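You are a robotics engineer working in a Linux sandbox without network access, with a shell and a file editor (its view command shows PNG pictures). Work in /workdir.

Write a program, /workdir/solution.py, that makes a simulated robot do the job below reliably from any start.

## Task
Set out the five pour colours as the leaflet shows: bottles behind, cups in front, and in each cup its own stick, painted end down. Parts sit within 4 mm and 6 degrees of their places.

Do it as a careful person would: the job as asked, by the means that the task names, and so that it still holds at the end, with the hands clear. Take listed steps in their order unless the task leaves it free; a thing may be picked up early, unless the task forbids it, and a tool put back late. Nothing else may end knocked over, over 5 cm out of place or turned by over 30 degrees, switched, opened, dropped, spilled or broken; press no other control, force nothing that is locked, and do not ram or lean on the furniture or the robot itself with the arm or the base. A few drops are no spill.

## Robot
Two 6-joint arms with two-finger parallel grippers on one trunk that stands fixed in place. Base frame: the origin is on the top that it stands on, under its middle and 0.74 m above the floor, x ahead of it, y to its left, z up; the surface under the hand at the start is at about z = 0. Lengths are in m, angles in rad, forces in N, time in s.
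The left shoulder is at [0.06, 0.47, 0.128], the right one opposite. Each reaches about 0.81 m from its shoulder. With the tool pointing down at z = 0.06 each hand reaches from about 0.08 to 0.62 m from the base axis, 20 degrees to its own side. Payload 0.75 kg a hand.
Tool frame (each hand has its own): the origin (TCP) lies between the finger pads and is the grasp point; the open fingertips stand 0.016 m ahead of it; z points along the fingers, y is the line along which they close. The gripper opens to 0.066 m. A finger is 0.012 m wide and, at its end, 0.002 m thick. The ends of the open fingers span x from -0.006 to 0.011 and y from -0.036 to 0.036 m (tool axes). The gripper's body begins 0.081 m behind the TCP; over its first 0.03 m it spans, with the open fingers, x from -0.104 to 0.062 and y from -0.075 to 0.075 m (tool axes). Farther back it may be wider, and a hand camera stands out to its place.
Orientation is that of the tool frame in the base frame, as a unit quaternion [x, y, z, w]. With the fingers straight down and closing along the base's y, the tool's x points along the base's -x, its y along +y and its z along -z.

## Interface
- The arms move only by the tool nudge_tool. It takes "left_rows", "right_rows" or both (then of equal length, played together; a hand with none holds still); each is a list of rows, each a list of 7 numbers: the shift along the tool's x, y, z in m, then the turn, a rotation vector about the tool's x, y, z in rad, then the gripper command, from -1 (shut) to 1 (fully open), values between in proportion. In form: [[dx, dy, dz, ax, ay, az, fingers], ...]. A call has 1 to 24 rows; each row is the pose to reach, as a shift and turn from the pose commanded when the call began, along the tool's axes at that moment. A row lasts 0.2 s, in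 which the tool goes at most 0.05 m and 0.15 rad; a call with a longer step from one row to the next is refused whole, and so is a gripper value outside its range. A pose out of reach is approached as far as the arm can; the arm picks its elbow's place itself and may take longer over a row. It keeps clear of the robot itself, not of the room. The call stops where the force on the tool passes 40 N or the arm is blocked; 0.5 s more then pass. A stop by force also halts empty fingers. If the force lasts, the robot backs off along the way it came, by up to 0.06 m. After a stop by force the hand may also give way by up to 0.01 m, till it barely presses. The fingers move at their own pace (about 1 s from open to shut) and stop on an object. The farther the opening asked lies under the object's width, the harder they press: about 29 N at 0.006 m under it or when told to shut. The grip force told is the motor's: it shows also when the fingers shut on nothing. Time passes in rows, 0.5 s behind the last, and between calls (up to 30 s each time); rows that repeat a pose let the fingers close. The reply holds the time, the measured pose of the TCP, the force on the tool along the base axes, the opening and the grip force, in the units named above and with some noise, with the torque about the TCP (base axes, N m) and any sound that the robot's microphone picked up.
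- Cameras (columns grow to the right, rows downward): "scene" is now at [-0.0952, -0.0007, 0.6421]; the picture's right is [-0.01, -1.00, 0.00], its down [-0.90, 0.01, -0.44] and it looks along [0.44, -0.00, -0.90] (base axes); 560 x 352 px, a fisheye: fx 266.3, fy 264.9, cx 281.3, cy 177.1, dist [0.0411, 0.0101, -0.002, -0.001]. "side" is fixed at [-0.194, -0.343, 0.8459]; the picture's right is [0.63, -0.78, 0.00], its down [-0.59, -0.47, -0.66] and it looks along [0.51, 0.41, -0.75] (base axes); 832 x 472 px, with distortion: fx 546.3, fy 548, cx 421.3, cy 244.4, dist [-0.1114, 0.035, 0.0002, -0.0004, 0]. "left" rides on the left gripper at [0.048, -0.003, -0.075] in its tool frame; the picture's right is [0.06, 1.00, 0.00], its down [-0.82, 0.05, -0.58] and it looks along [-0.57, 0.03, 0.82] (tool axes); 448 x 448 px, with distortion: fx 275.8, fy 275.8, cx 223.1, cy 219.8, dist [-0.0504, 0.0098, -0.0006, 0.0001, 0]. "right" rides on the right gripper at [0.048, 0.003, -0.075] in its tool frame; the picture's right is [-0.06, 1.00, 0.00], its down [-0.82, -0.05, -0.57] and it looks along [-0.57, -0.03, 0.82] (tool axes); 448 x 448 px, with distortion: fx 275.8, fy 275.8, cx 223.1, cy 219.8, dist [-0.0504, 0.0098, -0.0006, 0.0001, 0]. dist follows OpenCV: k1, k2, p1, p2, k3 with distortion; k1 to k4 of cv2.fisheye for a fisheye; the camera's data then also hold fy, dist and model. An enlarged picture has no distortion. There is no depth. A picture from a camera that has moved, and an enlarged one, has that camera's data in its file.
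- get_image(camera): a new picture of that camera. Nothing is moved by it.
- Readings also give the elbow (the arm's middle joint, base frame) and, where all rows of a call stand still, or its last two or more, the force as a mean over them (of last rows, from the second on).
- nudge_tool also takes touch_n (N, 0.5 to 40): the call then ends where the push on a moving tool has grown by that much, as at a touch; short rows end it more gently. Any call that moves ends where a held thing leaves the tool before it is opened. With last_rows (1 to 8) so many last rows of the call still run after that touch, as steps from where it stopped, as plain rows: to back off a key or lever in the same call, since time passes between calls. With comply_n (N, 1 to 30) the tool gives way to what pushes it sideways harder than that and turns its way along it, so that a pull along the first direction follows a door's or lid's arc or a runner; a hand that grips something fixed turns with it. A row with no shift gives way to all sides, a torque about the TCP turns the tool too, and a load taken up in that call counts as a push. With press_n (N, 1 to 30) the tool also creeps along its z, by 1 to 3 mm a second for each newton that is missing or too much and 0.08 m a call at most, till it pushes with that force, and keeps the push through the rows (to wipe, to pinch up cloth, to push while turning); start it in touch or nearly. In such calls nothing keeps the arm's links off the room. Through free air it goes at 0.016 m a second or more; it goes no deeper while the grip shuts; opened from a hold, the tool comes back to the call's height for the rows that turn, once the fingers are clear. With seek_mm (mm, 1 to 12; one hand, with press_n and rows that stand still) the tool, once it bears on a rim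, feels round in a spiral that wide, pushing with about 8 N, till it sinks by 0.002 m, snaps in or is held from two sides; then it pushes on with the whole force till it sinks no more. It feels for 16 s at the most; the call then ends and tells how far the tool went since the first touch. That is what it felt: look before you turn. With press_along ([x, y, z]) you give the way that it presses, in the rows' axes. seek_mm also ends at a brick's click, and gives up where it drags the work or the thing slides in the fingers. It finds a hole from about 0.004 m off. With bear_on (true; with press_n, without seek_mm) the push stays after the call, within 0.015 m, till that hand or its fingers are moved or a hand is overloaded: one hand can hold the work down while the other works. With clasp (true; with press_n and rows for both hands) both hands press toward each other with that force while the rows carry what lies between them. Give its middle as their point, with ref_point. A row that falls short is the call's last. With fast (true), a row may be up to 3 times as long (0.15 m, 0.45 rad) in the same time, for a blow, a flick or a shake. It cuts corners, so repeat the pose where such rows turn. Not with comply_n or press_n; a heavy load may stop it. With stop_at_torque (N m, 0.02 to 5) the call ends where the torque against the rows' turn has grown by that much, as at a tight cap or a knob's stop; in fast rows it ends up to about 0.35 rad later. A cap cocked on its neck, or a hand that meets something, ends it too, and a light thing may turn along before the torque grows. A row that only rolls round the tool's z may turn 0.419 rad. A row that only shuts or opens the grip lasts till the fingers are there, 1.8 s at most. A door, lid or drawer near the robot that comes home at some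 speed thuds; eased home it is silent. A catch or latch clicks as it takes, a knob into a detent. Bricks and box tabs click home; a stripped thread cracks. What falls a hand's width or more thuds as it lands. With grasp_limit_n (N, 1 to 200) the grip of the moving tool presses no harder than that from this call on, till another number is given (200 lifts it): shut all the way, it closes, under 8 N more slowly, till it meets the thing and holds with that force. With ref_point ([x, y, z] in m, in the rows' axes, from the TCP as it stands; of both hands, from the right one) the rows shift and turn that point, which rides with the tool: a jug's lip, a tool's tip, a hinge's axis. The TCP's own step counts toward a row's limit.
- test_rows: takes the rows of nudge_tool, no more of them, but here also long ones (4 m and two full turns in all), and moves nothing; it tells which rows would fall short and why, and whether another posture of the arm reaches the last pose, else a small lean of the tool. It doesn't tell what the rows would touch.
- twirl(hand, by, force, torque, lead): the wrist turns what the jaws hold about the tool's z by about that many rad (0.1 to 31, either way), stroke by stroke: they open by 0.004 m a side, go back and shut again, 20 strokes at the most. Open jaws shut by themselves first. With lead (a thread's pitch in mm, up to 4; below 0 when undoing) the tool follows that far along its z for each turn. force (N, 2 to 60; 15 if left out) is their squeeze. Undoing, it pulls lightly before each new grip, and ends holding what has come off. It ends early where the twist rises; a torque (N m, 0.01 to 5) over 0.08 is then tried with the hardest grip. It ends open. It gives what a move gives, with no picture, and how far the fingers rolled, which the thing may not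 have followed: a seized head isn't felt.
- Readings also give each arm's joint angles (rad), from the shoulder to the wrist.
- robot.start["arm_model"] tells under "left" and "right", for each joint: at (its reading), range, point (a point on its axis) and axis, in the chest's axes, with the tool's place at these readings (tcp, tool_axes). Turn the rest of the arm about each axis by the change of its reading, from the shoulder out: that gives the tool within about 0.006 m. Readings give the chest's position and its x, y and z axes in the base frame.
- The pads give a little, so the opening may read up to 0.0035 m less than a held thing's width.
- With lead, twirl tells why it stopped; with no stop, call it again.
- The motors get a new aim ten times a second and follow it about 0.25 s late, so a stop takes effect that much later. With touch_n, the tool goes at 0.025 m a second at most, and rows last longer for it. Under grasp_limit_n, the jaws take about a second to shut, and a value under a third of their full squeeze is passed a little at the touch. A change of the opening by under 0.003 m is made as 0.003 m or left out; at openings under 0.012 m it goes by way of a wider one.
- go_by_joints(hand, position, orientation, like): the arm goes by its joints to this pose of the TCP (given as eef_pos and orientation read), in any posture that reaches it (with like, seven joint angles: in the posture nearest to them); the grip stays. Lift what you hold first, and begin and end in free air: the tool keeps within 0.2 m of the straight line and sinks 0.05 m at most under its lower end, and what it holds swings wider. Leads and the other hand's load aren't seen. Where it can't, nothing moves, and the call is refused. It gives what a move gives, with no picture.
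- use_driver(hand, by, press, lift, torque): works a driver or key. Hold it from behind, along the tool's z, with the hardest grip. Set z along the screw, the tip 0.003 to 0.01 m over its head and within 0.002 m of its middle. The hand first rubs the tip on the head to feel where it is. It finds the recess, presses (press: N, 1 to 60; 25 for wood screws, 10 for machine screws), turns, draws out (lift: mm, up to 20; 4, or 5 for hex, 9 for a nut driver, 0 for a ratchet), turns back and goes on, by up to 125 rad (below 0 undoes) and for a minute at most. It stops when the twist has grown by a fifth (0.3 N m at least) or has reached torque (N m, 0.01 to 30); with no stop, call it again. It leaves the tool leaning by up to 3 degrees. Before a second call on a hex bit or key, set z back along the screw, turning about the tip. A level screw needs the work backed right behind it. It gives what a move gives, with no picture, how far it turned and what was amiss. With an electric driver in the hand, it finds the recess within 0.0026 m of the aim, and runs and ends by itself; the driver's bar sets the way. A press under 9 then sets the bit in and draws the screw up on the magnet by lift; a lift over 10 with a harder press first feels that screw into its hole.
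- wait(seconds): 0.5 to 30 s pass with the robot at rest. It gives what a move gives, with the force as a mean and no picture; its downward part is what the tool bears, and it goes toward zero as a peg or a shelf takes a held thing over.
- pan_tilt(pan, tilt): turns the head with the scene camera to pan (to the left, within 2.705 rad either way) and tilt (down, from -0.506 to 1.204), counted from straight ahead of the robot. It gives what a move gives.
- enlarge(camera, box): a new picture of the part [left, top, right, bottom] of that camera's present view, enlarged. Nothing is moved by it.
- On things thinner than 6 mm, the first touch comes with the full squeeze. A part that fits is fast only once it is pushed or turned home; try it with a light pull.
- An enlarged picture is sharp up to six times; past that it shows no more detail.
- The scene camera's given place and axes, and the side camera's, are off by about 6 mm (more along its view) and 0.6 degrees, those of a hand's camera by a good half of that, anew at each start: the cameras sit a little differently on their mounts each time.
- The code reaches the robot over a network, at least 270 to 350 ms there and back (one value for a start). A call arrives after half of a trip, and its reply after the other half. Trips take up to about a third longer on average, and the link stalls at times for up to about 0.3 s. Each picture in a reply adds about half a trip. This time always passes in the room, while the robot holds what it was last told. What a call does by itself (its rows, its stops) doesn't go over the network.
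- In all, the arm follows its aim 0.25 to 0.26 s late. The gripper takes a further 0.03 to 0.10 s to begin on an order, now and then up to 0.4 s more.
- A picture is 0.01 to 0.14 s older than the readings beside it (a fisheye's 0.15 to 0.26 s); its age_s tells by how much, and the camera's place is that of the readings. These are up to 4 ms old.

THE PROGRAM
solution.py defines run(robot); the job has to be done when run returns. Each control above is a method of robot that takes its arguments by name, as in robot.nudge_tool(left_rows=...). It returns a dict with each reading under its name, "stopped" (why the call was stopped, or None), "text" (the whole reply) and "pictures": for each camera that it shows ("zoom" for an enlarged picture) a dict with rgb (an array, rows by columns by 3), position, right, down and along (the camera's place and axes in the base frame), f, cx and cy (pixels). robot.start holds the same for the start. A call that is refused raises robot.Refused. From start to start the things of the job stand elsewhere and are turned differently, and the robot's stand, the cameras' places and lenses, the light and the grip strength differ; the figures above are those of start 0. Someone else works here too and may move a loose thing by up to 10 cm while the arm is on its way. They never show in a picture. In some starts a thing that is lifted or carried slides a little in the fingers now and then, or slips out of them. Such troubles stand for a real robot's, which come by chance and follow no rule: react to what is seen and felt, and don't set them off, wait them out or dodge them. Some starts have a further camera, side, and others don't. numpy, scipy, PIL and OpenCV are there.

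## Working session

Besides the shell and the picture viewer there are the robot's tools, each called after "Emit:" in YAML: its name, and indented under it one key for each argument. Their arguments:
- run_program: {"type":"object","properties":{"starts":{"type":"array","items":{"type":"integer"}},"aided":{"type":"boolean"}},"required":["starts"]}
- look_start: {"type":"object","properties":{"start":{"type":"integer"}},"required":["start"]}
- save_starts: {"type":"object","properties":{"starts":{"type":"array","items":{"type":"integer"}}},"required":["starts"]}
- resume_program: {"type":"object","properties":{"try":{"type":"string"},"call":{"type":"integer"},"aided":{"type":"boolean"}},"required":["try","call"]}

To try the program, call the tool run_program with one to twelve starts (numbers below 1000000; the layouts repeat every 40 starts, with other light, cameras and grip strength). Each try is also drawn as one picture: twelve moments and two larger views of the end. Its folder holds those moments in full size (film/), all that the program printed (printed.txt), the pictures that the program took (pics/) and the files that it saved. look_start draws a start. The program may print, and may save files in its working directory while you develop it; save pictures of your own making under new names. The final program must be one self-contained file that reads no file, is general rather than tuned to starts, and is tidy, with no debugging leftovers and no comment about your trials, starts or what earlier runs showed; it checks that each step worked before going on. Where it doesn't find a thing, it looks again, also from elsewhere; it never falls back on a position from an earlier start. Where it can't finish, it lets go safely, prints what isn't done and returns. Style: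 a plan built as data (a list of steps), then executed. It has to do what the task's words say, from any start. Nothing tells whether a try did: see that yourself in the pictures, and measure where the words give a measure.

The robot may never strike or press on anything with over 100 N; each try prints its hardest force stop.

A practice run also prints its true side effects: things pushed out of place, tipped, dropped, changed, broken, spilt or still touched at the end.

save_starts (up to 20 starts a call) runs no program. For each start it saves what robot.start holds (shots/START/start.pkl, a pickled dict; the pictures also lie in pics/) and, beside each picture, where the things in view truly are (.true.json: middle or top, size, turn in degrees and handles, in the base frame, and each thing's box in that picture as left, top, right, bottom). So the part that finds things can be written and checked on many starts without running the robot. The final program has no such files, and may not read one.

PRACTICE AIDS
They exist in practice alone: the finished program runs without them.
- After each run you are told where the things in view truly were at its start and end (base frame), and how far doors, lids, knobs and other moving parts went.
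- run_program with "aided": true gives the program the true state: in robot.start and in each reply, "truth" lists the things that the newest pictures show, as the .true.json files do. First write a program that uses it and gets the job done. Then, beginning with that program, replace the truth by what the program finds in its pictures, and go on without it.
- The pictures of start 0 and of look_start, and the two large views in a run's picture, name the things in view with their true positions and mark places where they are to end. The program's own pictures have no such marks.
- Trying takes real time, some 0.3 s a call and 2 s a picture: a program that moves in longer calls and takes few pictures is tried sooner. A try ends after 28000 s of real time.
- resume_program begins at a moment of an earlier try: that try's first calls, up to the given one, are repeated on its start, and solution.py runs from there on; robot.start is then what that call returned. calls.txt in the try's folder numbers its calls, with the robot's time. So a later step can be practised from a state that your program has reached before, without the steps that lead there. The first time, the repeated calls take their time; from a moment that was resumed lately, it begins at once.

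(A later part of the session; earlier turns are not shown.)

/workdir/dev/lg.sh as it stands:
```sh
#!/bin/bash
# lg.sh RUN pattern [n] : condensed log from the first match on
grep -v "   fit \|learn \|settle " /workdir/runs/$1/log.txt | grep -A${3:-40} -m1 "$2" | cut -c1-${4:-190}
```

Emit:
run_program:
  starts: [120,123,112,113,114,115,116,117]
  aided: true

```text
start 120: the program ran to its end; ended at 1078 s after 503 calls; force stops 0; side effects: none; picture: runs/032_start120/film.png
truly, at the start (base frame, m): sealed copper bottle middle [0.284, -0.233, 0.052], turned -112.0 degrees; copper class cup middle [0.501, 0.435, 0.035], turned -107.0 degrees; copper tipped stick middle [0.455, -0.083, 0.063], turned -90.0 degrees; sealed teal bottle middle [0.524, -0.19, 0.052], turned 28.0 degrees; teal class cup middle [0.432, 0.546, 0.035], turned -37.0 degrees; teal tipped stick middle [0.455, 0.037, 0.063], turned -90.0 degrees; sealed violet bottle middle [0.384, -0.104, 0.052], turned -51.0 degrees; violet class cup middle [0.41, 0.367, 0.035], turned 60.0 degrees; violet tipped stick middle [0.455, -0.123, 0.063], turned -90.0 degrees; sealed berry bottle middle [0.174, -0.129, 0.052], turned -60.0 degrees; berry class cup middle [0.157, 0.315, 0.035], turned 13.0 degrees; berry tipped stick middle [0.455, 0.002, 0.063], turned -90.0 degrees; sealed gold bottle middle [0.433, -0.174, 0.052], turned 82.0 degrees; gold class cup middle [0.233, 0.575, 0.035], turned 170.0 degrees; gold tipped stick middle [0.455, -0.043, 0.063], turned -90.0 degrees; kitchen roll middle [0.72, 0.7, 0.115], turned -70.0 degrees
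truly, at the end (base frame, m): sealed copper bottle middle [0.333, 0.309, 0.064], turned -112.0 degrees; copper class cup middle [0.26, 0.309, 0.047], turned -157.0 degrees; copper tipped stick middle [0.26, 0.325, 0.068], turned 180.0 degrees; sealed teal bottle middle [0.332, 0.23, 0.064], turned 87.0 degrees; teal class cup middle [0.26, 0.229, 0.047], turned -107.0 degrees; teal tipped stick middle [0.26, 0.245, 0.068], turned 2.0 degrees; sealed violet bottle middle [0.332, 0.149, 0.064], turned -1.0 degrees; violet class cup middle [0.259, 0.148, 0.047], turned 20.0 degrees; violet tipped stick middle [0.259, 0.164, 0.068], turned 180.0 degrees; sealed berry bottle middle [0.333, 0.07, 0.064], turned -70.0 degrees; berry class cup middle [0.26, 0.069, 0.047], turned 14.0 degrees; berry tipped stick middle [0.261, 0.084, 0.067], turned 0.0 degrees; sealed gold bottle middle [0.331, -0.01, 0.064], turned 83.0 degrees; gold class cup middle [0.26, -0.009, 0.047], turned 100.0 degrees; gold tipped stick middle [0.259, 0.006, 0.067], turned 1.0 degrees
calls 503 real 888

start 123: the program ran to its end; ended at 1129 s after 510 calls; force stops 0; side effects: none; picture: runs/032_start123/film.png
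truly, at the start (base frame, m): sealed copper bottle middle [0.239, -0.146, 0.052], turned -92.0 degrees; copper class cup middle [0.428, 0.434, 0.035], turned -82.0 degrees; copper tipped stick middle [0.455, -0.083, 0.063], turned -90.0 degrees; sealed teal bottle middle [0.472, -0.24, 0.052], turned 113.0 degrees; teal class cup middle [0.393, 0.611, 0.035], turned -128.0 degrees; teal tipped stick middle [0.455, 0.037, 0.063], turned -90.0 degrees; sealed violet bottle middle [0.387, -0.145, 0.052], turned -104.0 degrees; violet class cup middle [0.446, 0.202, 0.035], turned 85.0 degrees; violet tipped stick middle [0.455, -0.123, 0.063], turned -90.0 degrees; sealed berry bottle middle [0.325, -0.132, 0.052], turned -42.0 degrees; berry class cup middle [0.284, 0.453, 0.035], turned 141.0 degrees; berry tipped stick middle [0.455, 0.002, 0.063], turned -90.0 degrees; sealed gold bottle middle [0.301, -0.235, 0.052], turned 1.0 degrees; gold class cup middle [0.201, 0.585, 0.035], turned -19.0 degrees; gold tipped stick middle [0.455, -0.043, 0.063], turned -90.0 degrees; kitchen roll middle [0.72, 0.7, 0.115], turned -70.0 degrees
truly, at the end (base frame, m): sealed copper bottle middle [0.331, 0.31, 0.064], turned -54.0 degrees; copper class cup middle [0.26, 0.309, 0.047], turned -132.0 degrees; copper tipped stick middle [0.261, 0.325, 0.068], turned 0.0 degrees; sealed teal bottle middle [0.333, 0.229, 0.064], turned 122.0 degrees; teal class cup middle [0.261, 0.229, 0.047], turned 152.0 degrees; teal tipped stick middle [0.26, 0.244, 0.068], turned -180.0 degrees; sealed violet bottle middle [0.332, 0.15, 0.064], turned -84.0 degrees; violet class cup middle [0.26, 0.149, 0.047], turned 65.0 degrees; violet tipped stick middle [0.259, 0.165, 0.068],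 turned 1.0 degrees; sealed berry bottle middle [0.331, 0.07, 0.064], turned -92.0 degrees; berry class cup middle [0.261, 0.068, 0.047], turned 91.0 degrees; berry tipped stick middle [0.261, 0.084, 0.068], turned -179.0 degrees; sealed gold bottle middle [0.331, -0.01, 0.064], turned 11.0 degrees; gold class cup middle [0.258, -0.009, 0.047], turned -87.0 degrees; gold tipped stick middle [0.26, 0.006, 0.068], turned -1.0 degrees
calls 510 real 931

start 112: the program ran to its end; ended at 1043 s after 485 calls; force stops 0; side effects: none; picture: runs/032_start112/film.png
truly, at the start (base frame, m): sealed copper bottle middle [0.201, -0.245, 0.052], turned -69.0 degrees; copper class cup middle [0.434, 0.436, 0.035], turned -93.0 degrees; copper tipped stick middle [0.455, -0.083, 0.063], turned -90.0 degrees; sealed teal bottle middle [0.547, -0.106, 0.052], turned -68.0 degrees; teal class cup middle [0.428, 0.516, 0.035], turned 0.0 degrees; teal tipped stick middle [0.455, 0.037, 0.063], turned -90.0 degrees; sealed violet bottle middle [0.369, -0.134, 0.052], turned -94.0 degrees; violet class cup middle [0.417, 0.319, 0.035], turned 56.0 degrees; violet tipped stick middle [0.455, -0.123, 0.063], turned -90.0 degrees; sealed berry bottle middle [0.283, -0.169, 0.052], turned -127.0 degrees; berry class cup middle [0.267, 0.428, 0.035], turned 120.0 degrees; berry tipped stick middle [0.455, 0.002, 0.063], turned -90.0 degrees; sealed gold bottle middle [0.461, -0.193, 0.052], turned 112.0 degrees; gold class cup middle [0.229, 0.528, 0.035], turned -16.0 degrees; gold tipped stick middle [0.455, -0.043, 0.063], turned -90.0 degrees; kitchen roll middle [0.72, 0.7, 0.115], turned -70.0 degrees
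truly, at the end (base frame, m): sealed copper bottle middle [0.333, 0.309, 0.064], turned -89.0 degrees; copper class cup middle [0.26, 0.309, 0.047], turned -143.0 degrees; copper tipped stick middle [0.26, 0.325, 0.068], turned 179.0 degrees; sealed teal bottle middle [0.332, 0.23, 0.064], turned -38.0 degrees; teal class cup middle [0.261, 0.229, 0.047], turned -130.0 degrees; teal tipped stick middle [0.261, 0.245, 0.068], turned 1.0 degrees; sealed violet bottle middle [0.332, 0.149, 0.064], turned -34.0 degrees; violet class cup middle [0.26, 0.15, 0.047], turned 125.0 degrees; violet tipped stick middle [0.26, 0.166, 0.068], turned 0.0 degrees; sealed berry bottle middle [0.332, 0.07, 0.064], turned -127.0 degrees; berry class cup middle [0.259, 0.069, 0.047], turned 80.0 degrees; berry tipped stick middle [0.26, 0.085, 0.068], turned -2.0 degrees; sealed gold bottle middle [0.331, -0.01, 0.064], turned 102.0 degrees; gold class cup middle [0.26, -0.011, 0.047], turned -66.0 degrees; gold tipped stick middle [0.261, 0.005, 0.068], turned 0.0 degrees
calls 485 real 876

start 113: the program ran to its end; ended at 1264 s after 559 calls; force stops 0; side effects: none; picture: runs/032_start113/film.png
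truly, at the start (base frame, m): sealed copper bottle middle [0.272, -0.248, 0.052], turned 122.0 degrees; copper class cup middle [0.41, 0.411, 0.035], turned -59.0 degrees; copper tipped stick middle [0.455, -0.132, 0.063], turned -90.0 degrees; sealed teal bottle middle [0.438, -0.311, 0.052], turned -118.0 degrees; teal class cup middle [0.464, 0.529, 0.035], turned -65.0 degrees; teal tipped stick middle [0.455, -0.012, 0.063], turned -90.0 degrees; sealed violet bottle middle [0.399, -0.211, 0.052], turned -69.0 degrees; violet class cup middle [0.507, 0.191, 0.035], turned 64.0 degrees; violet tipped stick middle [0.455, -0.172, 0.063], turned -90.0 degrees; sealed berry bottle middle [0.226, -0.17, 0.052], turned 25.0 degrees; berry class cup middle [0.227, 0.387, 0.035], turned 133.0 degrees; berry tipped stick middle [0.455, -0.048, 0.063], turned -90.0 degrees; sealed gold bottle middle [0.387, -0.138, 0.052], turned 5.0 degrees; gold class cup middle [0.261, 0.506, 0.035], turned -163.0 degrees; gold tipped stick middle [0.455, -0.092, 0.063], turned -90.0 degrees; kitchen roll middle [0.72, 0.65, 0.115], turned -70.0 degrees
truly, at the end (base frame, m): sealed copper bottle middle [0.333, 0.259, 0.064], turned 93.0 degrees; copper class cup middle [0.261, 0.258, 0.047], turned -99.0 degrees; copper tipped stick middle [0.262, 0.274, 0.068], turned -4.0 degrees; sealed teal bottle middle [0.332, 0.181, 0.064], turned -107.0 degrees; teal class cup middle [0.26, 0.179, 0.047], turned -125.0 degrees; teal tipped stick middle [0.26, 0.195, 0.068], turned 1.0 degrees; sealed violet bottle middle [0.332, 0.101, 0.064], turned -5.0 degrees; violet class cup middle [0.261, 0.098, 0.047], turned 44.0 degrees; violet tipped stick middle [0.262, 0.115, 0.068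], turned -1.0 degrees; sealed berry bottle middle [0.332, 0.021, 0.064], turned 5.0 degrees; berry class cup middle [0.26, 0.018, 0.047], turned 102.0 degrees; berry tipped stick middle [0.26, 0.034, 0.068], turned 3.0 degrees; sealed gold bottle middle [0.332, -0.06, 0.064], turned 45.0 degrees; gold class cup middle [0.26, -0.059, 0.047], turned 151.0 degrees; gold tipped stick middle [0.26, -0.047, 0.065], turned -2.0 degrees
copper bottle: the copper bottle has shifted in the hand
gold stick: the gold stick has shifted in the hand
calls 559 real 1061

start 114: the program ran to its end; ended at 1082 s after 495 calls; force stops 0; side effects: none; picture: runs/032_start114/film.png
truly, at the start (base frame, m): sealed copper bottle middle [0.196, -0.241, 0.052], turned 166.0 degrees; copper class cup middle [0.38, 0.312, 0.035], turned -98.0 degrees; copper tipped stick middle [0.455, -0.183, 0.063], turned -90.0 degrees; sealed teal bottle middle [0.552, -0.282, 0.052], turned -110.0 degrees; teal class cup middle [0.498, 0.427, 0.035], turned 49.0 degrees; teal tipped stick middle [0.455, -0.063, 0.063], turned -90.0 degrees; sealed violet bottle middle [0.333, -0.221, 0.052], turned -159.0 degrees; violet class cup middle [0.426, 0.197, 0.035], turned 127.0 degrees; violet tipped stick middle [0.455, -0.223, 0.063], turned -90.0 degrees; sealed berry bottle middle [0.265, -0.239, 0.052], turned -66.0 degrees; berry class cup middle [0.189, 0.306, 0.035], turned 124.0 degrees; berry tipped stick middle [0.455, -0.098, 0.063], turned -90.0 degrees; sealed gold bottle middle [0.401, -0.335, 0.052], turned -92.0 degrees; gold class cup middle [0.377, 0.465, 0.035], turned -153.0 degrees; gold tipped stick middle [0.455, -0.143, 0.063], turned -90.0 degrees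; kitchen roll middle [0.72, 0.6, 0.115], turned -70.0 degrees
truly, at the end (base frame, m): sealed copper bottle middle [0.332, 0.21, 0.064], turned 146.0 degrees; copper class cup middle [0.261, 0.209, 0.047], turned -119.0 degrees; copper tipped stick middle [0.261, 0.225, 0.068], turned 179.0 degrees; sealed teal bottle middle [0.332, 0.13, 0.064], turned -20.0 degrees; teal class cup middle [0.259, 0.129, 0.047], turned 8.0 degrees; teal tipped stick middle [0.258, 0.145, 0.068], turned 4.0 degrees; sealed violet bottle middle [0.333, 0.05, 0.064], turned 102.0 degrees; violet class cup middle [0.261, 0.05, 0.047], turned 117.0 degrees; violet tipped stick middle [0.261, 0.066, 0.068], turned 1.0 degrees; sealed berry bottle middle [0.333, -0.029, 0.064], turned -26.0 degrees; berry class cup middle [0.259, -0.03, 0.047], turned 124.0 degrees; berry tipped stick middle [0.26, -0.015, 0.068], turned -1.0 degrees; sealed gold bottle middle [0.332, -0.11, 0.064], turned -62.0 degrees; gold class cup middle [0.261, -0.108, 0.047], turned 158.0 degrees; gold tipped stick middle [0.261, -0.092, 0.068], turned 1.0 degrees
calls 495 real 909

start 115: the program ran to its end; ended at 1036 s after 477 calls; force stops 0; side effects: none; picture: runs/032_start115/film.png
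truly, at the start (base frame, m): sealed copper bottle middle [0.263, -0.189, 0.052], turned -177.0 degrees; copper class cup middle [0.423, 0.448, 0.035], turned -84.0 degrees; copper tipped stick middle [0.455, -0.083, 0.063], turned -90.0 degrees; sealed teal bottle middle [0.491, -0.221, 0.052], turned -107.0 degrees; teal class cup middle [0.468, 0.546, 0.035], turned -24.0 degrees; teal tipped stick middle [0.455, 0.037, 0.063], turned -90.0 degrees; sealed violet bottle middle [0.341, -0.106, 0.052], turned 82.0 degrees; violet class cup middle [0.444, 0.251, 0.035], turned 160.0 degrees; violet tipped stick middle [0.455, -0.123, 0.063], turned -90.0 degrees; sealed berry bottle middle [0.256, -0.129, 0.052], turned -60.0 degrees; berry class cup middle [0.295, 0.457, 0.035], turned 108.0 degrees; berry tipped stick middle [0.455, 0.002, 0.063], turned -90.0 degrees; sealed gold bottle middle [0.386, -0.192, 0.052], turned -49.0 degrees; gold class cup middle [0.344, 0.556, 0.035], turned -141.0 degrees; gold tipped stick middle [0.455, -0.043, 0.063], turned -90.0 degrees; kitchen roll middle [0.72, 0.7, 0.115], turned -70.0 degrees
truly, at the end (base frame, m): sealed copper bottle middle [0.332, 0.309, 0.064], turned 174.0 degrees; copper class cup middle [0.26, 0.31, 0.047], turned -133.0 degrees; copper tipped stick middle [0.26, 0.326, 0.068], turned -180.0 degrees; sealed teal bottle middle [0.333, 0.23, 0.064], turned -97.0 degrees; teal class cup middle [0.261, 0.228, 0.047], turned -84.0 degrees; teal tipped stick middle [0.262, 0.245, 0.068], turned 0.0 degrees; sealed violet bottle middle [0.333, 0.149, 0.064], turned 103.0 degrees; violet class cup middle [0.26, 0.15, 0.047], turned 140.0 degrees; violet tipped stick middle [0.261, 0.166, 0.068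], turned 0.0 degrees; sealed berry bottle middle [0.332, 0.069, 0.064], turned -50.0 degrees; berry class cup middle [0.26, 0.068, 0.047], turned 52.0 degrees; berry tipped stick middle [0.261, 0.084, 0.068], turned -178.0 degrees; sealed gold bottle middle [0.332, -0.01, 0.064], turned -29.0 degrees; gold class cup middle [0.259, -0.009, 0.047], turned 169.0 degrees; gold tipped stick middle [0.258, 0.006, 0.068], turned 2.0 degrees
calls 477 real 880

start 116: the program ran to its end; ended at 1117 s after 501 calls; force stops 0; side effects: none; picture: runs/032_start116/film.png
truly, at the start (base frame, m): sealed copper bottle middle [0.271, -0.221, 0.052], turned -128.0 degrees; copper class cup middle [0.454, 0.437, 0.035], turned 20.0 degrees; copper tipped stick middle [0.455, -0.082, 0.063], turned -90.0 degrees; sealed teal bottle middle [0.447, -0.234, 0.052], turned 177.0 degrees; teal class cup middle [0.379, 0.549, 0.035], turned -41.0 degrees; teal tipped stick middle [0.455, 0.038, 0.063], turned -90.0 degrees; sealed violet bottle middle [0.345, -0.107, 0.052], turned -82.0 degrees; violet class cup middle [0.452, 0.307, 0.035], turned 76.0 degrees; violet tipped stick middle [0.455, -0.122, 0.063], turned -90.0 degrees; sealed berry bottle middle [0.16, -0.099, 0.052], turned 74.0 degrees; berry class cup middle [0.228, 0.436, 0.035], turned 156.0 degrees; berry tipped stick middle [0.455, 0.002, 0.063], turned -90.0 degrees; sealed gold bottle middle [0.245, -0.147, 0.052], turned -139.0 degrees; gold class cup middle [0.215, 0.522, 0.035], turned 176.0 degrees; gold tipped stick middle [0.455, -0.042, 0.063], turned -90.0 degrees; kitchen roll middle [0.72, 0.7, 0.115], turned -70.0 degrees
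truly, at the end (base frame, m): sealed copper bottle middle [0.333, 0.309, 0.064], turned -129.0 degrees; copper class cup middle [0.259, 0.309, 0.047], turned -19.0 degrees; copper tipped stick middle [0.261, 0.326, 0.069], turned 0.0 degrees; sealed teal bottle middle [0.332, 0.23, 0.064], turned -173.0 degrees; teal class cup middle [0.26, 0.228, 0.047], turned -102.0 degrees; teal tipped stick middle [0.26, 0.244, 0.068], turned 0.0 degrees; sealed violet bottle middle [0.331, 0.15, 0.064], turned -72.0 degrees; violet class cup middle [0.26, 0.149, 0.047], turned 46.0 degrees; violet tipped stick middle [0.26, 0.166, 0.069], turned 1.0 degrees; sealed berry bottle middle [0.333, 0.07, 0.064], turned 94.0 degrees; berry class cup middle [0.261, 0.071, 0.047], turned 106.0 degrees; berry tipped stick middle [0.261, 0.086, 0.067], turned -1.0 degrees; sealed gold bottle middle [0.333, -0.009, 0.064], turned -160.0 degrees; gold class cup middle [0.258, -0.01, 0.047], turned 96.0 degrees; gold tipped stick middle [0.258, 0.006, 0.068], turned 2.0 degrees
calls 501 real 917

start 117: the program ran to its end; ended at 1098 s after 504 calls; force stops 0; side effects: none; picture: runs/032_start117/film.png
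truly, at the start (base frame, m): sealed copper bottle middle [0.207, -0.164, 0.052], turned -134.0 degrees; copper class cup middle [0.466, 0.426, 0.035], turned 0.0 degrees; copper tipped stick middle [0.455, -0.083, 0.063], turned -90.0 degrees; sealed teal bottle middle [0.423, -0.248, 0.052], turned 140.0 degrees; teal class cup middle [0.398, 0.512, 0.035], turned 33.0 degrees; teal tipped stick middle [0.455, 0.037, 0.063], turned -90.0 degrees; sealed violet bottle middle [0.355, -0.087, 0.052], turned -79.0 degrees; violet class cup middle [0.442, 0.349, 0.035], turned 79.0 degrees; violet tipped stick middle [0.455, -0.123, 0.063], turned -90.0 degrees; sealed berry bottle middle [0.146, -0.143, 0.052], turned -102.0 degrees; berry class cup middle [0.216, 0.437, 0.035], turned 113.0 degrees; berry tipped stick middle [0.455, 0.002, 0.063], turned -90.0 degrees; sealed gold bottle middle [0.308, -0.218, 0.052], turned 135.0 degrees; gold class cup middle [0.198, 0.568, 0.035], turned -161.0 degrees; gold tipped stick middle [0.455, -0.043, 0.063], turned -90.0 degrees; kitchen roll middle [0.72, 0.7, 0.115], turned -70.0 degrees
truly, at the end (base frame, m): sealed copper bottle middle [0.332, 0.31, 0.064], turned -113.0 degrees; copper class cup middle [0.259, 0.309, 0.047], turned -40.0 degrees; copper tipped stick middle [0.262, 0.325, 0.068], turned 174.0 degrees; sealed teal bottle middle [0.333, 0.23, 0.064], turned 151.0 degrees; teal class cup middle [0.261, 0.229, 0.047], turned -27.0 degrees; teal tipped stick middle [0.261, 0.245, 0.068], turned 0.0 degrees; sealed violet bottle middle [0.332, 0.15, 0.064], turned -69.0 degrees; violet class cup middle [0.261, 0.15, 0.047], turned -13.0 degrees; violet tipped stick middle [0.262, 0.166, 0.068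], turned -1.0 degrees; sealed berry bottle middle [0.332, 0.07, 0.064], turned -51.0 degrees; berry class cup middle [0.261, 0.069, 0.047], turned -175.0 degrees; berry tipped stick middle [0.262, 0.085, 0.068], turned 2.0 degrees; sealed gold bottle middle [0.332, -0.01, 0.064], turned 145.0 degrees; gold class cup middle [0.259, -0.009, 0.047], turned 129.0 degrees; gold tipped stick middle [0.26, 0.006, 0.068], turned -1.0 degrees
calls 504 real 918
```

```bash
cd /workdir/dev; ./lg.sh 032_start113 "STEP.*stick.*gold" 110 200; echo; grep -h "INCUP\|STRAIGHT" ../runs/032_start117/log.txt | cut -c1-200
```

```text
439/989s STEP Step(kind='stick', colour='gold', column=4) real 823
441/989s  PICK right the gold stick tilt 30 cost 2.3 [466.3 -84.9   4.7] err [ 1.8 -0.5 -1.3] tilt 2.9/3
443/998s    travel right [ 460.  -115.   151.3] miss [ 1.8 -0.9  0.3  6.4 -1.9 -0.6]
445/1002s       glide r [-0.2 -0.6 -0.2  0.3  4.5 -7.1] F [-4.4 -4.9  1.3] w 25.8
446/1005s    fingers right 0.8 28.0 [-5.5 -3.8  0.7]
447/1007s       glide r [-0.7  0.9  0.5  1.1 -0.3  0.5] F [ 0.3  1.4 -4.8] w 0.8
448/1007s    hold True [  0.9  -3.9   3.  -11.2  -4.1 -36.5]
448/1007s  PLACE right the gold stick [267.2 -62.8  16.8]
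451/1019s    travel right [267.4  -5.2 199.4] miss [ 1.1 -0.6 -0.2 -2.8  0.3 -4.6]
452/1019s    hold False [ 0.  0.  0. -0. -0. -0.]
453/1022s    travel right [267.3  -4.9 199.3] miss [ 0.1 -0.3  0.1 -1.9 -0.1 -0.5]
453/1022s TROUBLE the gold stick has shifted in the hand
454/1025s  SECURE the gold stick
455/1025s    hold False [ 0.  0.  0. -0. -0. -0.]
456/1025s    hold False [ 0.  0.  0. -0. -0. -0.]
457/1029s    travel right [267.2  -4.7 198.9] miss [ 0.  -0.1  0.3 -0.  -0.   0. ]
457/1029s  PUT_ASIDE the gold stick
463/1051s    travel right [124.5 -47.2 105.3] miss [ 1.6 -1.2  1.   3.7  1.  -9.4]
464/1053s       glide r [-1.2 -1.2 -1.1 -4.9 -4.   5.4] F [0.8 0.5 3.1] w 0.8
465/1054s       glide r [ 2.4 -1.8 -0.8 -2.8 -7.6 -1. ] F [0.9 0.9 2.6] w 0.8
466/1056s       glide r [ 1.4 -0.8 -0.3 -4.2 -5.1 -1.3] F [-0.4  1.1  1.8] w 0.8
467/1058s       glide r [ 1.4 -0.5  0.1 -0.1 -9.2  0.8] F [0.1 0.9 3.2] w 0.8
468/1060s       glide r [ 0.4  0.3 -0.6 -1.2 -6.2  4.4] F [-0.1  1.4  2.8] w 0.8
469/1061s    fingers right 29.8 0.1 [-0.1  1.8  3.3]
470/1064s       glide r [-0.   0.5  0.4  5.5 -1.8 -4.8] F [-0.2  4.  -4.7] w 29.8
470/1064s   RECOVERED ['None', 'None']
474/1079s    travel right [ 250.4 -518.2  280.3] miss [-0.4  1.2 -0.3  3.1  2.8 -3.6]
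481/1087s   LOCATE [('the gold stick', (array([134.2,  47. ,   0.4]), 'err [ 0.4 -0.2 -0.8] tilt 90.2/90'))]
483/1087s  PICK right the gold stick tilt -78 cost 6.5 [134.6  47.2   0.3] err [ 0.6 -0.1 -1.1] tilt 90.4/90
486/1108s    travel right [134.4 -67.8  73.2] miss [ 1.2  1.9 -0.5  5.8 -1.2 -0.4]
489/1113s       glide r [-0.6 -0.  -0.4  2.8  0.3 -1.6] F [0.3 0.7 3.1] w 26.8
490/1115s       bear r [135.5 -51.6   1.9] F [-0.7 -3.3 12.1]
491/1116s    fingers right 13.2 18.3 [1.6 2.4 8.8]
493/1120s       glide r [ 0.4 -0.8  0.6 -3.  -0.8 -0.4] F [ 0.3  0.1 -5. ] w 13.2
494/1120s    hold True [ 1.  -1.3 -0.8 -4.1 -3.1  4.2]
494/1120s  PLACE right the gold stick [267.2 -62.8  16.8]
498/1135s    travel right [268.2 -29.7 201.1] miss [ 0.2  0.5 -0.3  1.   0.9 -0.5]
499/1135s    hold True [ -1.    0.5  -1.3 -12.6  -0.9   4.9]
501/1135s    hold True [-0.2 -0.2  0.   3.7 -0.2 -0.9]
502/1140s       glide r [-0.4  1.1 -0.9  3.6  1.9 -0.1] F [0.2 0.7 3.5] w 13.2
504/1140s    hold True [-0.4  0.6  0.   2.1 -0.7 -3.3]
506/1146s       glide r [-1.5  0.5  0.3  3.4  8.  -0.1] F [0.6 0.7 2.6] w 13.2
507/1148s       glide r [-0.1 -1.1 -0.5  2.7  4.9 -2.2] F [1.  1.2 2.5] w 13.2
508/1150s    fingers right 29.2 0.0 [0.5 0.  2. ]
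509/1153s       glide r [-0.1 -1.  -0.4 -2.1  7.4  0.8] F [ 3.7  5.3 -1.2] w 29.2
511/1161s    travel right [ 249.8 -517.2  282. ] miss [ 0.2  0.2 -2.   0.1  3.8  4. ]
512/1161s    INCUP the gold stick None [  2.8 -15.5   4. ] err [-0.2  0.1  1.2] tilt 30.3/31 -2.0
512/1161s STEP Step(kind='stick', colour='berry', column=3) real 981
514/1161s  PICK left the berry stick tilt -30 cost 1.9 [465.  -45.1   4.8] err [ 0.8  0.3 -1.3] tilt 3.3/3
517/1174s    travel left [460.4  -7.1 148.6] miss [ 1.7 -0.1 -0.5 -3.6  6.1  1.7]
519/1177s       glide l [ 0.6 -0.3 -0.8 -1.8  1.6 -0.5] F [-8.4  8.9 -0.4] w 25.8
520/1179s    fingers left 0.8 28.3 [ 3.3 -2.9  5.1]
521/1182s       glide l [ 0.1 -0.3  0.9 -0.4  1.8  4.3] F [-6.8  6.9 -1.7] w 0.8
522/1182s    hold True [-0.1 -1.8  1.  -2.4 -7.6  2.7]
522/1182s  PLACE left the berry stick [268.7  15.1  16.8]
526/1199s    travel left [261.5  65.7 197.4] miss [ 2.4  0.3 -0.   1.9 -4.9  8.3]
527/1199s    hold True [  0.3   1.9  -1.3  -9.3 -11.3  14.4]
529/1199s    hold True [ -0.3   0.2  -1.   -6.2 -10.6  -1. ]
530/1204s       glide l [ 0.1 -0.3  1.   3.1 -3.  -0.8] F [0.2 0.1 2.7] w 0.8
532/1204s    hold True [-0.3  0.2 -0.5 -4.7 -9.6 -2.1]
533/1208s       glide l [ 0.5 -0.4  0.1 -5.4 -4.8  2. ] F [0.5 0.1 2.4] w 0.8
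534/1210s       glide l [-0.  -0.1 -0.  -1.7 -3.6  4.5] F [0.2 0.3 3. ] w 0.8
535/1213s    fingers left 29.8 0.1 [-0.3  1.9 -0.7]
536/1216s       glide l [ 0.3  0.4 -0.4  3.   1.7 -2.9] F [ 1.9 -7.  -1. ] w 29.8
539/1227s    travel left [250.6 516.4 280.5] miss [-0.6  0.6 -0.5  1.4  1.2 -1.1]
540/1227s    INCUP the berry stick None [ -2.1 -13.3   4.3] err [-0.6 -2.1 -1.5] tilt 27.8/25 3.0
540/1227s  STRAIGHTEN the berry stick seen 3.9 true 3.0
542/1236s    travel left [270.1  73.8 158.9] miss [ 1.   2.  -0.6 -0.7  4.2  1.9]
543/1238s       glide l [ 0.3 -1.1  0.3 -2.7  1.4  0.3] F [-0.4 -0.1  2.9] w 25.8
544/1241s    fingers left 1.2 16.6 [-1.1  1.8  3.6]
545/1243s       glide l [-0.5 -0.8 -0.5 -0.7 -1.9  2.6] F [ 0.6 -0.8  2. ] w 1.2
549/1249s    fingers left 30.0 0.1 [ 4.8 -8.1 -1. ]
550/1252s       glide l [ 0.4  0.8 -0.2 -0.4  4.8  1.2] F [ 1.2 -4.  -3.9] w 30.0
552/1259s    travel left [250.5 517.7 279.8] miss [-0.5 -0.7  0.2  5.6  3.1  2.9]
553/1259s    INCUP the berry stick None [ -1.8 -14.7   4.4] err [-0.4 -2.6 -1.8] tilt 28.8/26 3.0
553/1259s  STRAIGHTENED the berry stick seen 3.3 true 3.0 26
555/1259s    INCUP the copper stick None [ 2.7 -8.1  4.6] err [0.2 0.1 0.9] tilt 24.7/25 -4.0
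556/1259s    INCUP the teal stick None [ 2.8 -6.3  5.2] err [2.  1.9 1.3] tilt 24.7/26 1.0
557/1259s    INCUP the violet stick None [  1.8 -10.1   4.3] err [-0.8 -0.6 -0.6] tilt 25.5/24 -1.0
558/1259s    INCUP the berry stick None [ -1.9 -14.7   4.4] err [-0.4 -2.6 -1.8] tilt 28.8/26 3.0
559/1259s    INCUP the gold stick None [  2.8 -15.6   4. ] err [-0.2  0.   1.2] tilt 30.4/31 -2.0
559/1259s END real 1061

325/709s    INCUP the teal stick None [ 3.9 -8.5  4.1] err [ 0.7 -0.7 -0.1] tilt 24.9/25 -3.0
325/709s  STRAIGHTEN the teal stick seen -4.0 true -3.0
335/732s    INCUP the teal stick None [ -0.7 -12.8   4.5] err [ 0.6 -1.9 -1.3] tilt 28.4/25 0.0
335/732s  STRAIGHTENED the teal stick seen -0.1 true 0.0 25
380/833s    INCUP the violet stick None [ -0.2 -11.3   5.2] err [ 1.2 -1.   0.2] tilt 27.2/25 -1.0
408/891s    INCUP the copper stick None [  2.9 -10.1   4.9] err [ 1.5 -1.2 -0. ] tilt 25.8/25 176.0
408/891s  STRAIGHTEN the copper stick seen -4.1 true 176.0
417/912s    INCUP the copper stick None [ -1.5 -13.8   5. ] err [ 0.2 -2.  -0.9] tilt 28.0/26 179.0
417/912s  STRAIGHTENED the copper stick seen 4.1 true 179.0 26
417/912s  STRAIGHTEN the copper stick seen 4.1 true 179.0
425/932s    INCUP the copper stick None [  0.8 -13.5   5. ] err [ 0.  -2.  -0.7] tilt 27.7/25 174.0
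425/932s  STRAIGHTENED the copper stick seen -0.5 true 174.0 25
457/1003s    INCUP the gold stick None [ -2.5 -12.7   4.4] err [ 0.1 -1.9 -1.4] tilt 27.5/26 3.0
457/1003s  STRAIGHTEN the gold stick seen 5.4 true 3.0
468/1031s    INCUP the gold stick None [  1.1 -12.4   4.4] err [-0.7 -1.7 -1.4] tilt 27.5/26 -1.0
468/1031s  STRAIGHTENED the gold stick seen 0.5 true -1.0 26
498/1094s    INCUP the berry stick None [ -2.6 -11.2   4.5] err [-1.3 -1.4 -0.7] tilt 26.9/24 2.0
500/1094s    INCUP the copper stick None [  1.3 -13.    4.7] err [ 0.3 -1.7 -0.9] tilt 27.4/25 174.0
501/1094s    INCUP the teal stick None [ -0.7 -12.8   4.5] err [ 0.5 -2.  -1.2] tilt 28.3/25 0.0
502/1094s    INCUP the violet stick None [ -0.3 -11.3   5.2] err [ 1.2 -1.   0.2] tilt 27.2/25 -1.0
503/1094s    INCUP the berry stick None [ -2.3 -11.6   4.4] err [-1.  -1.6 -0.8] tilt 27.1/24 2.0
504/1094s    INCUP the gold stick None [  1.  -12.4   4.4] err [-0.7 -1.7 -1.3] tilt 27.4/26 -1.0
```

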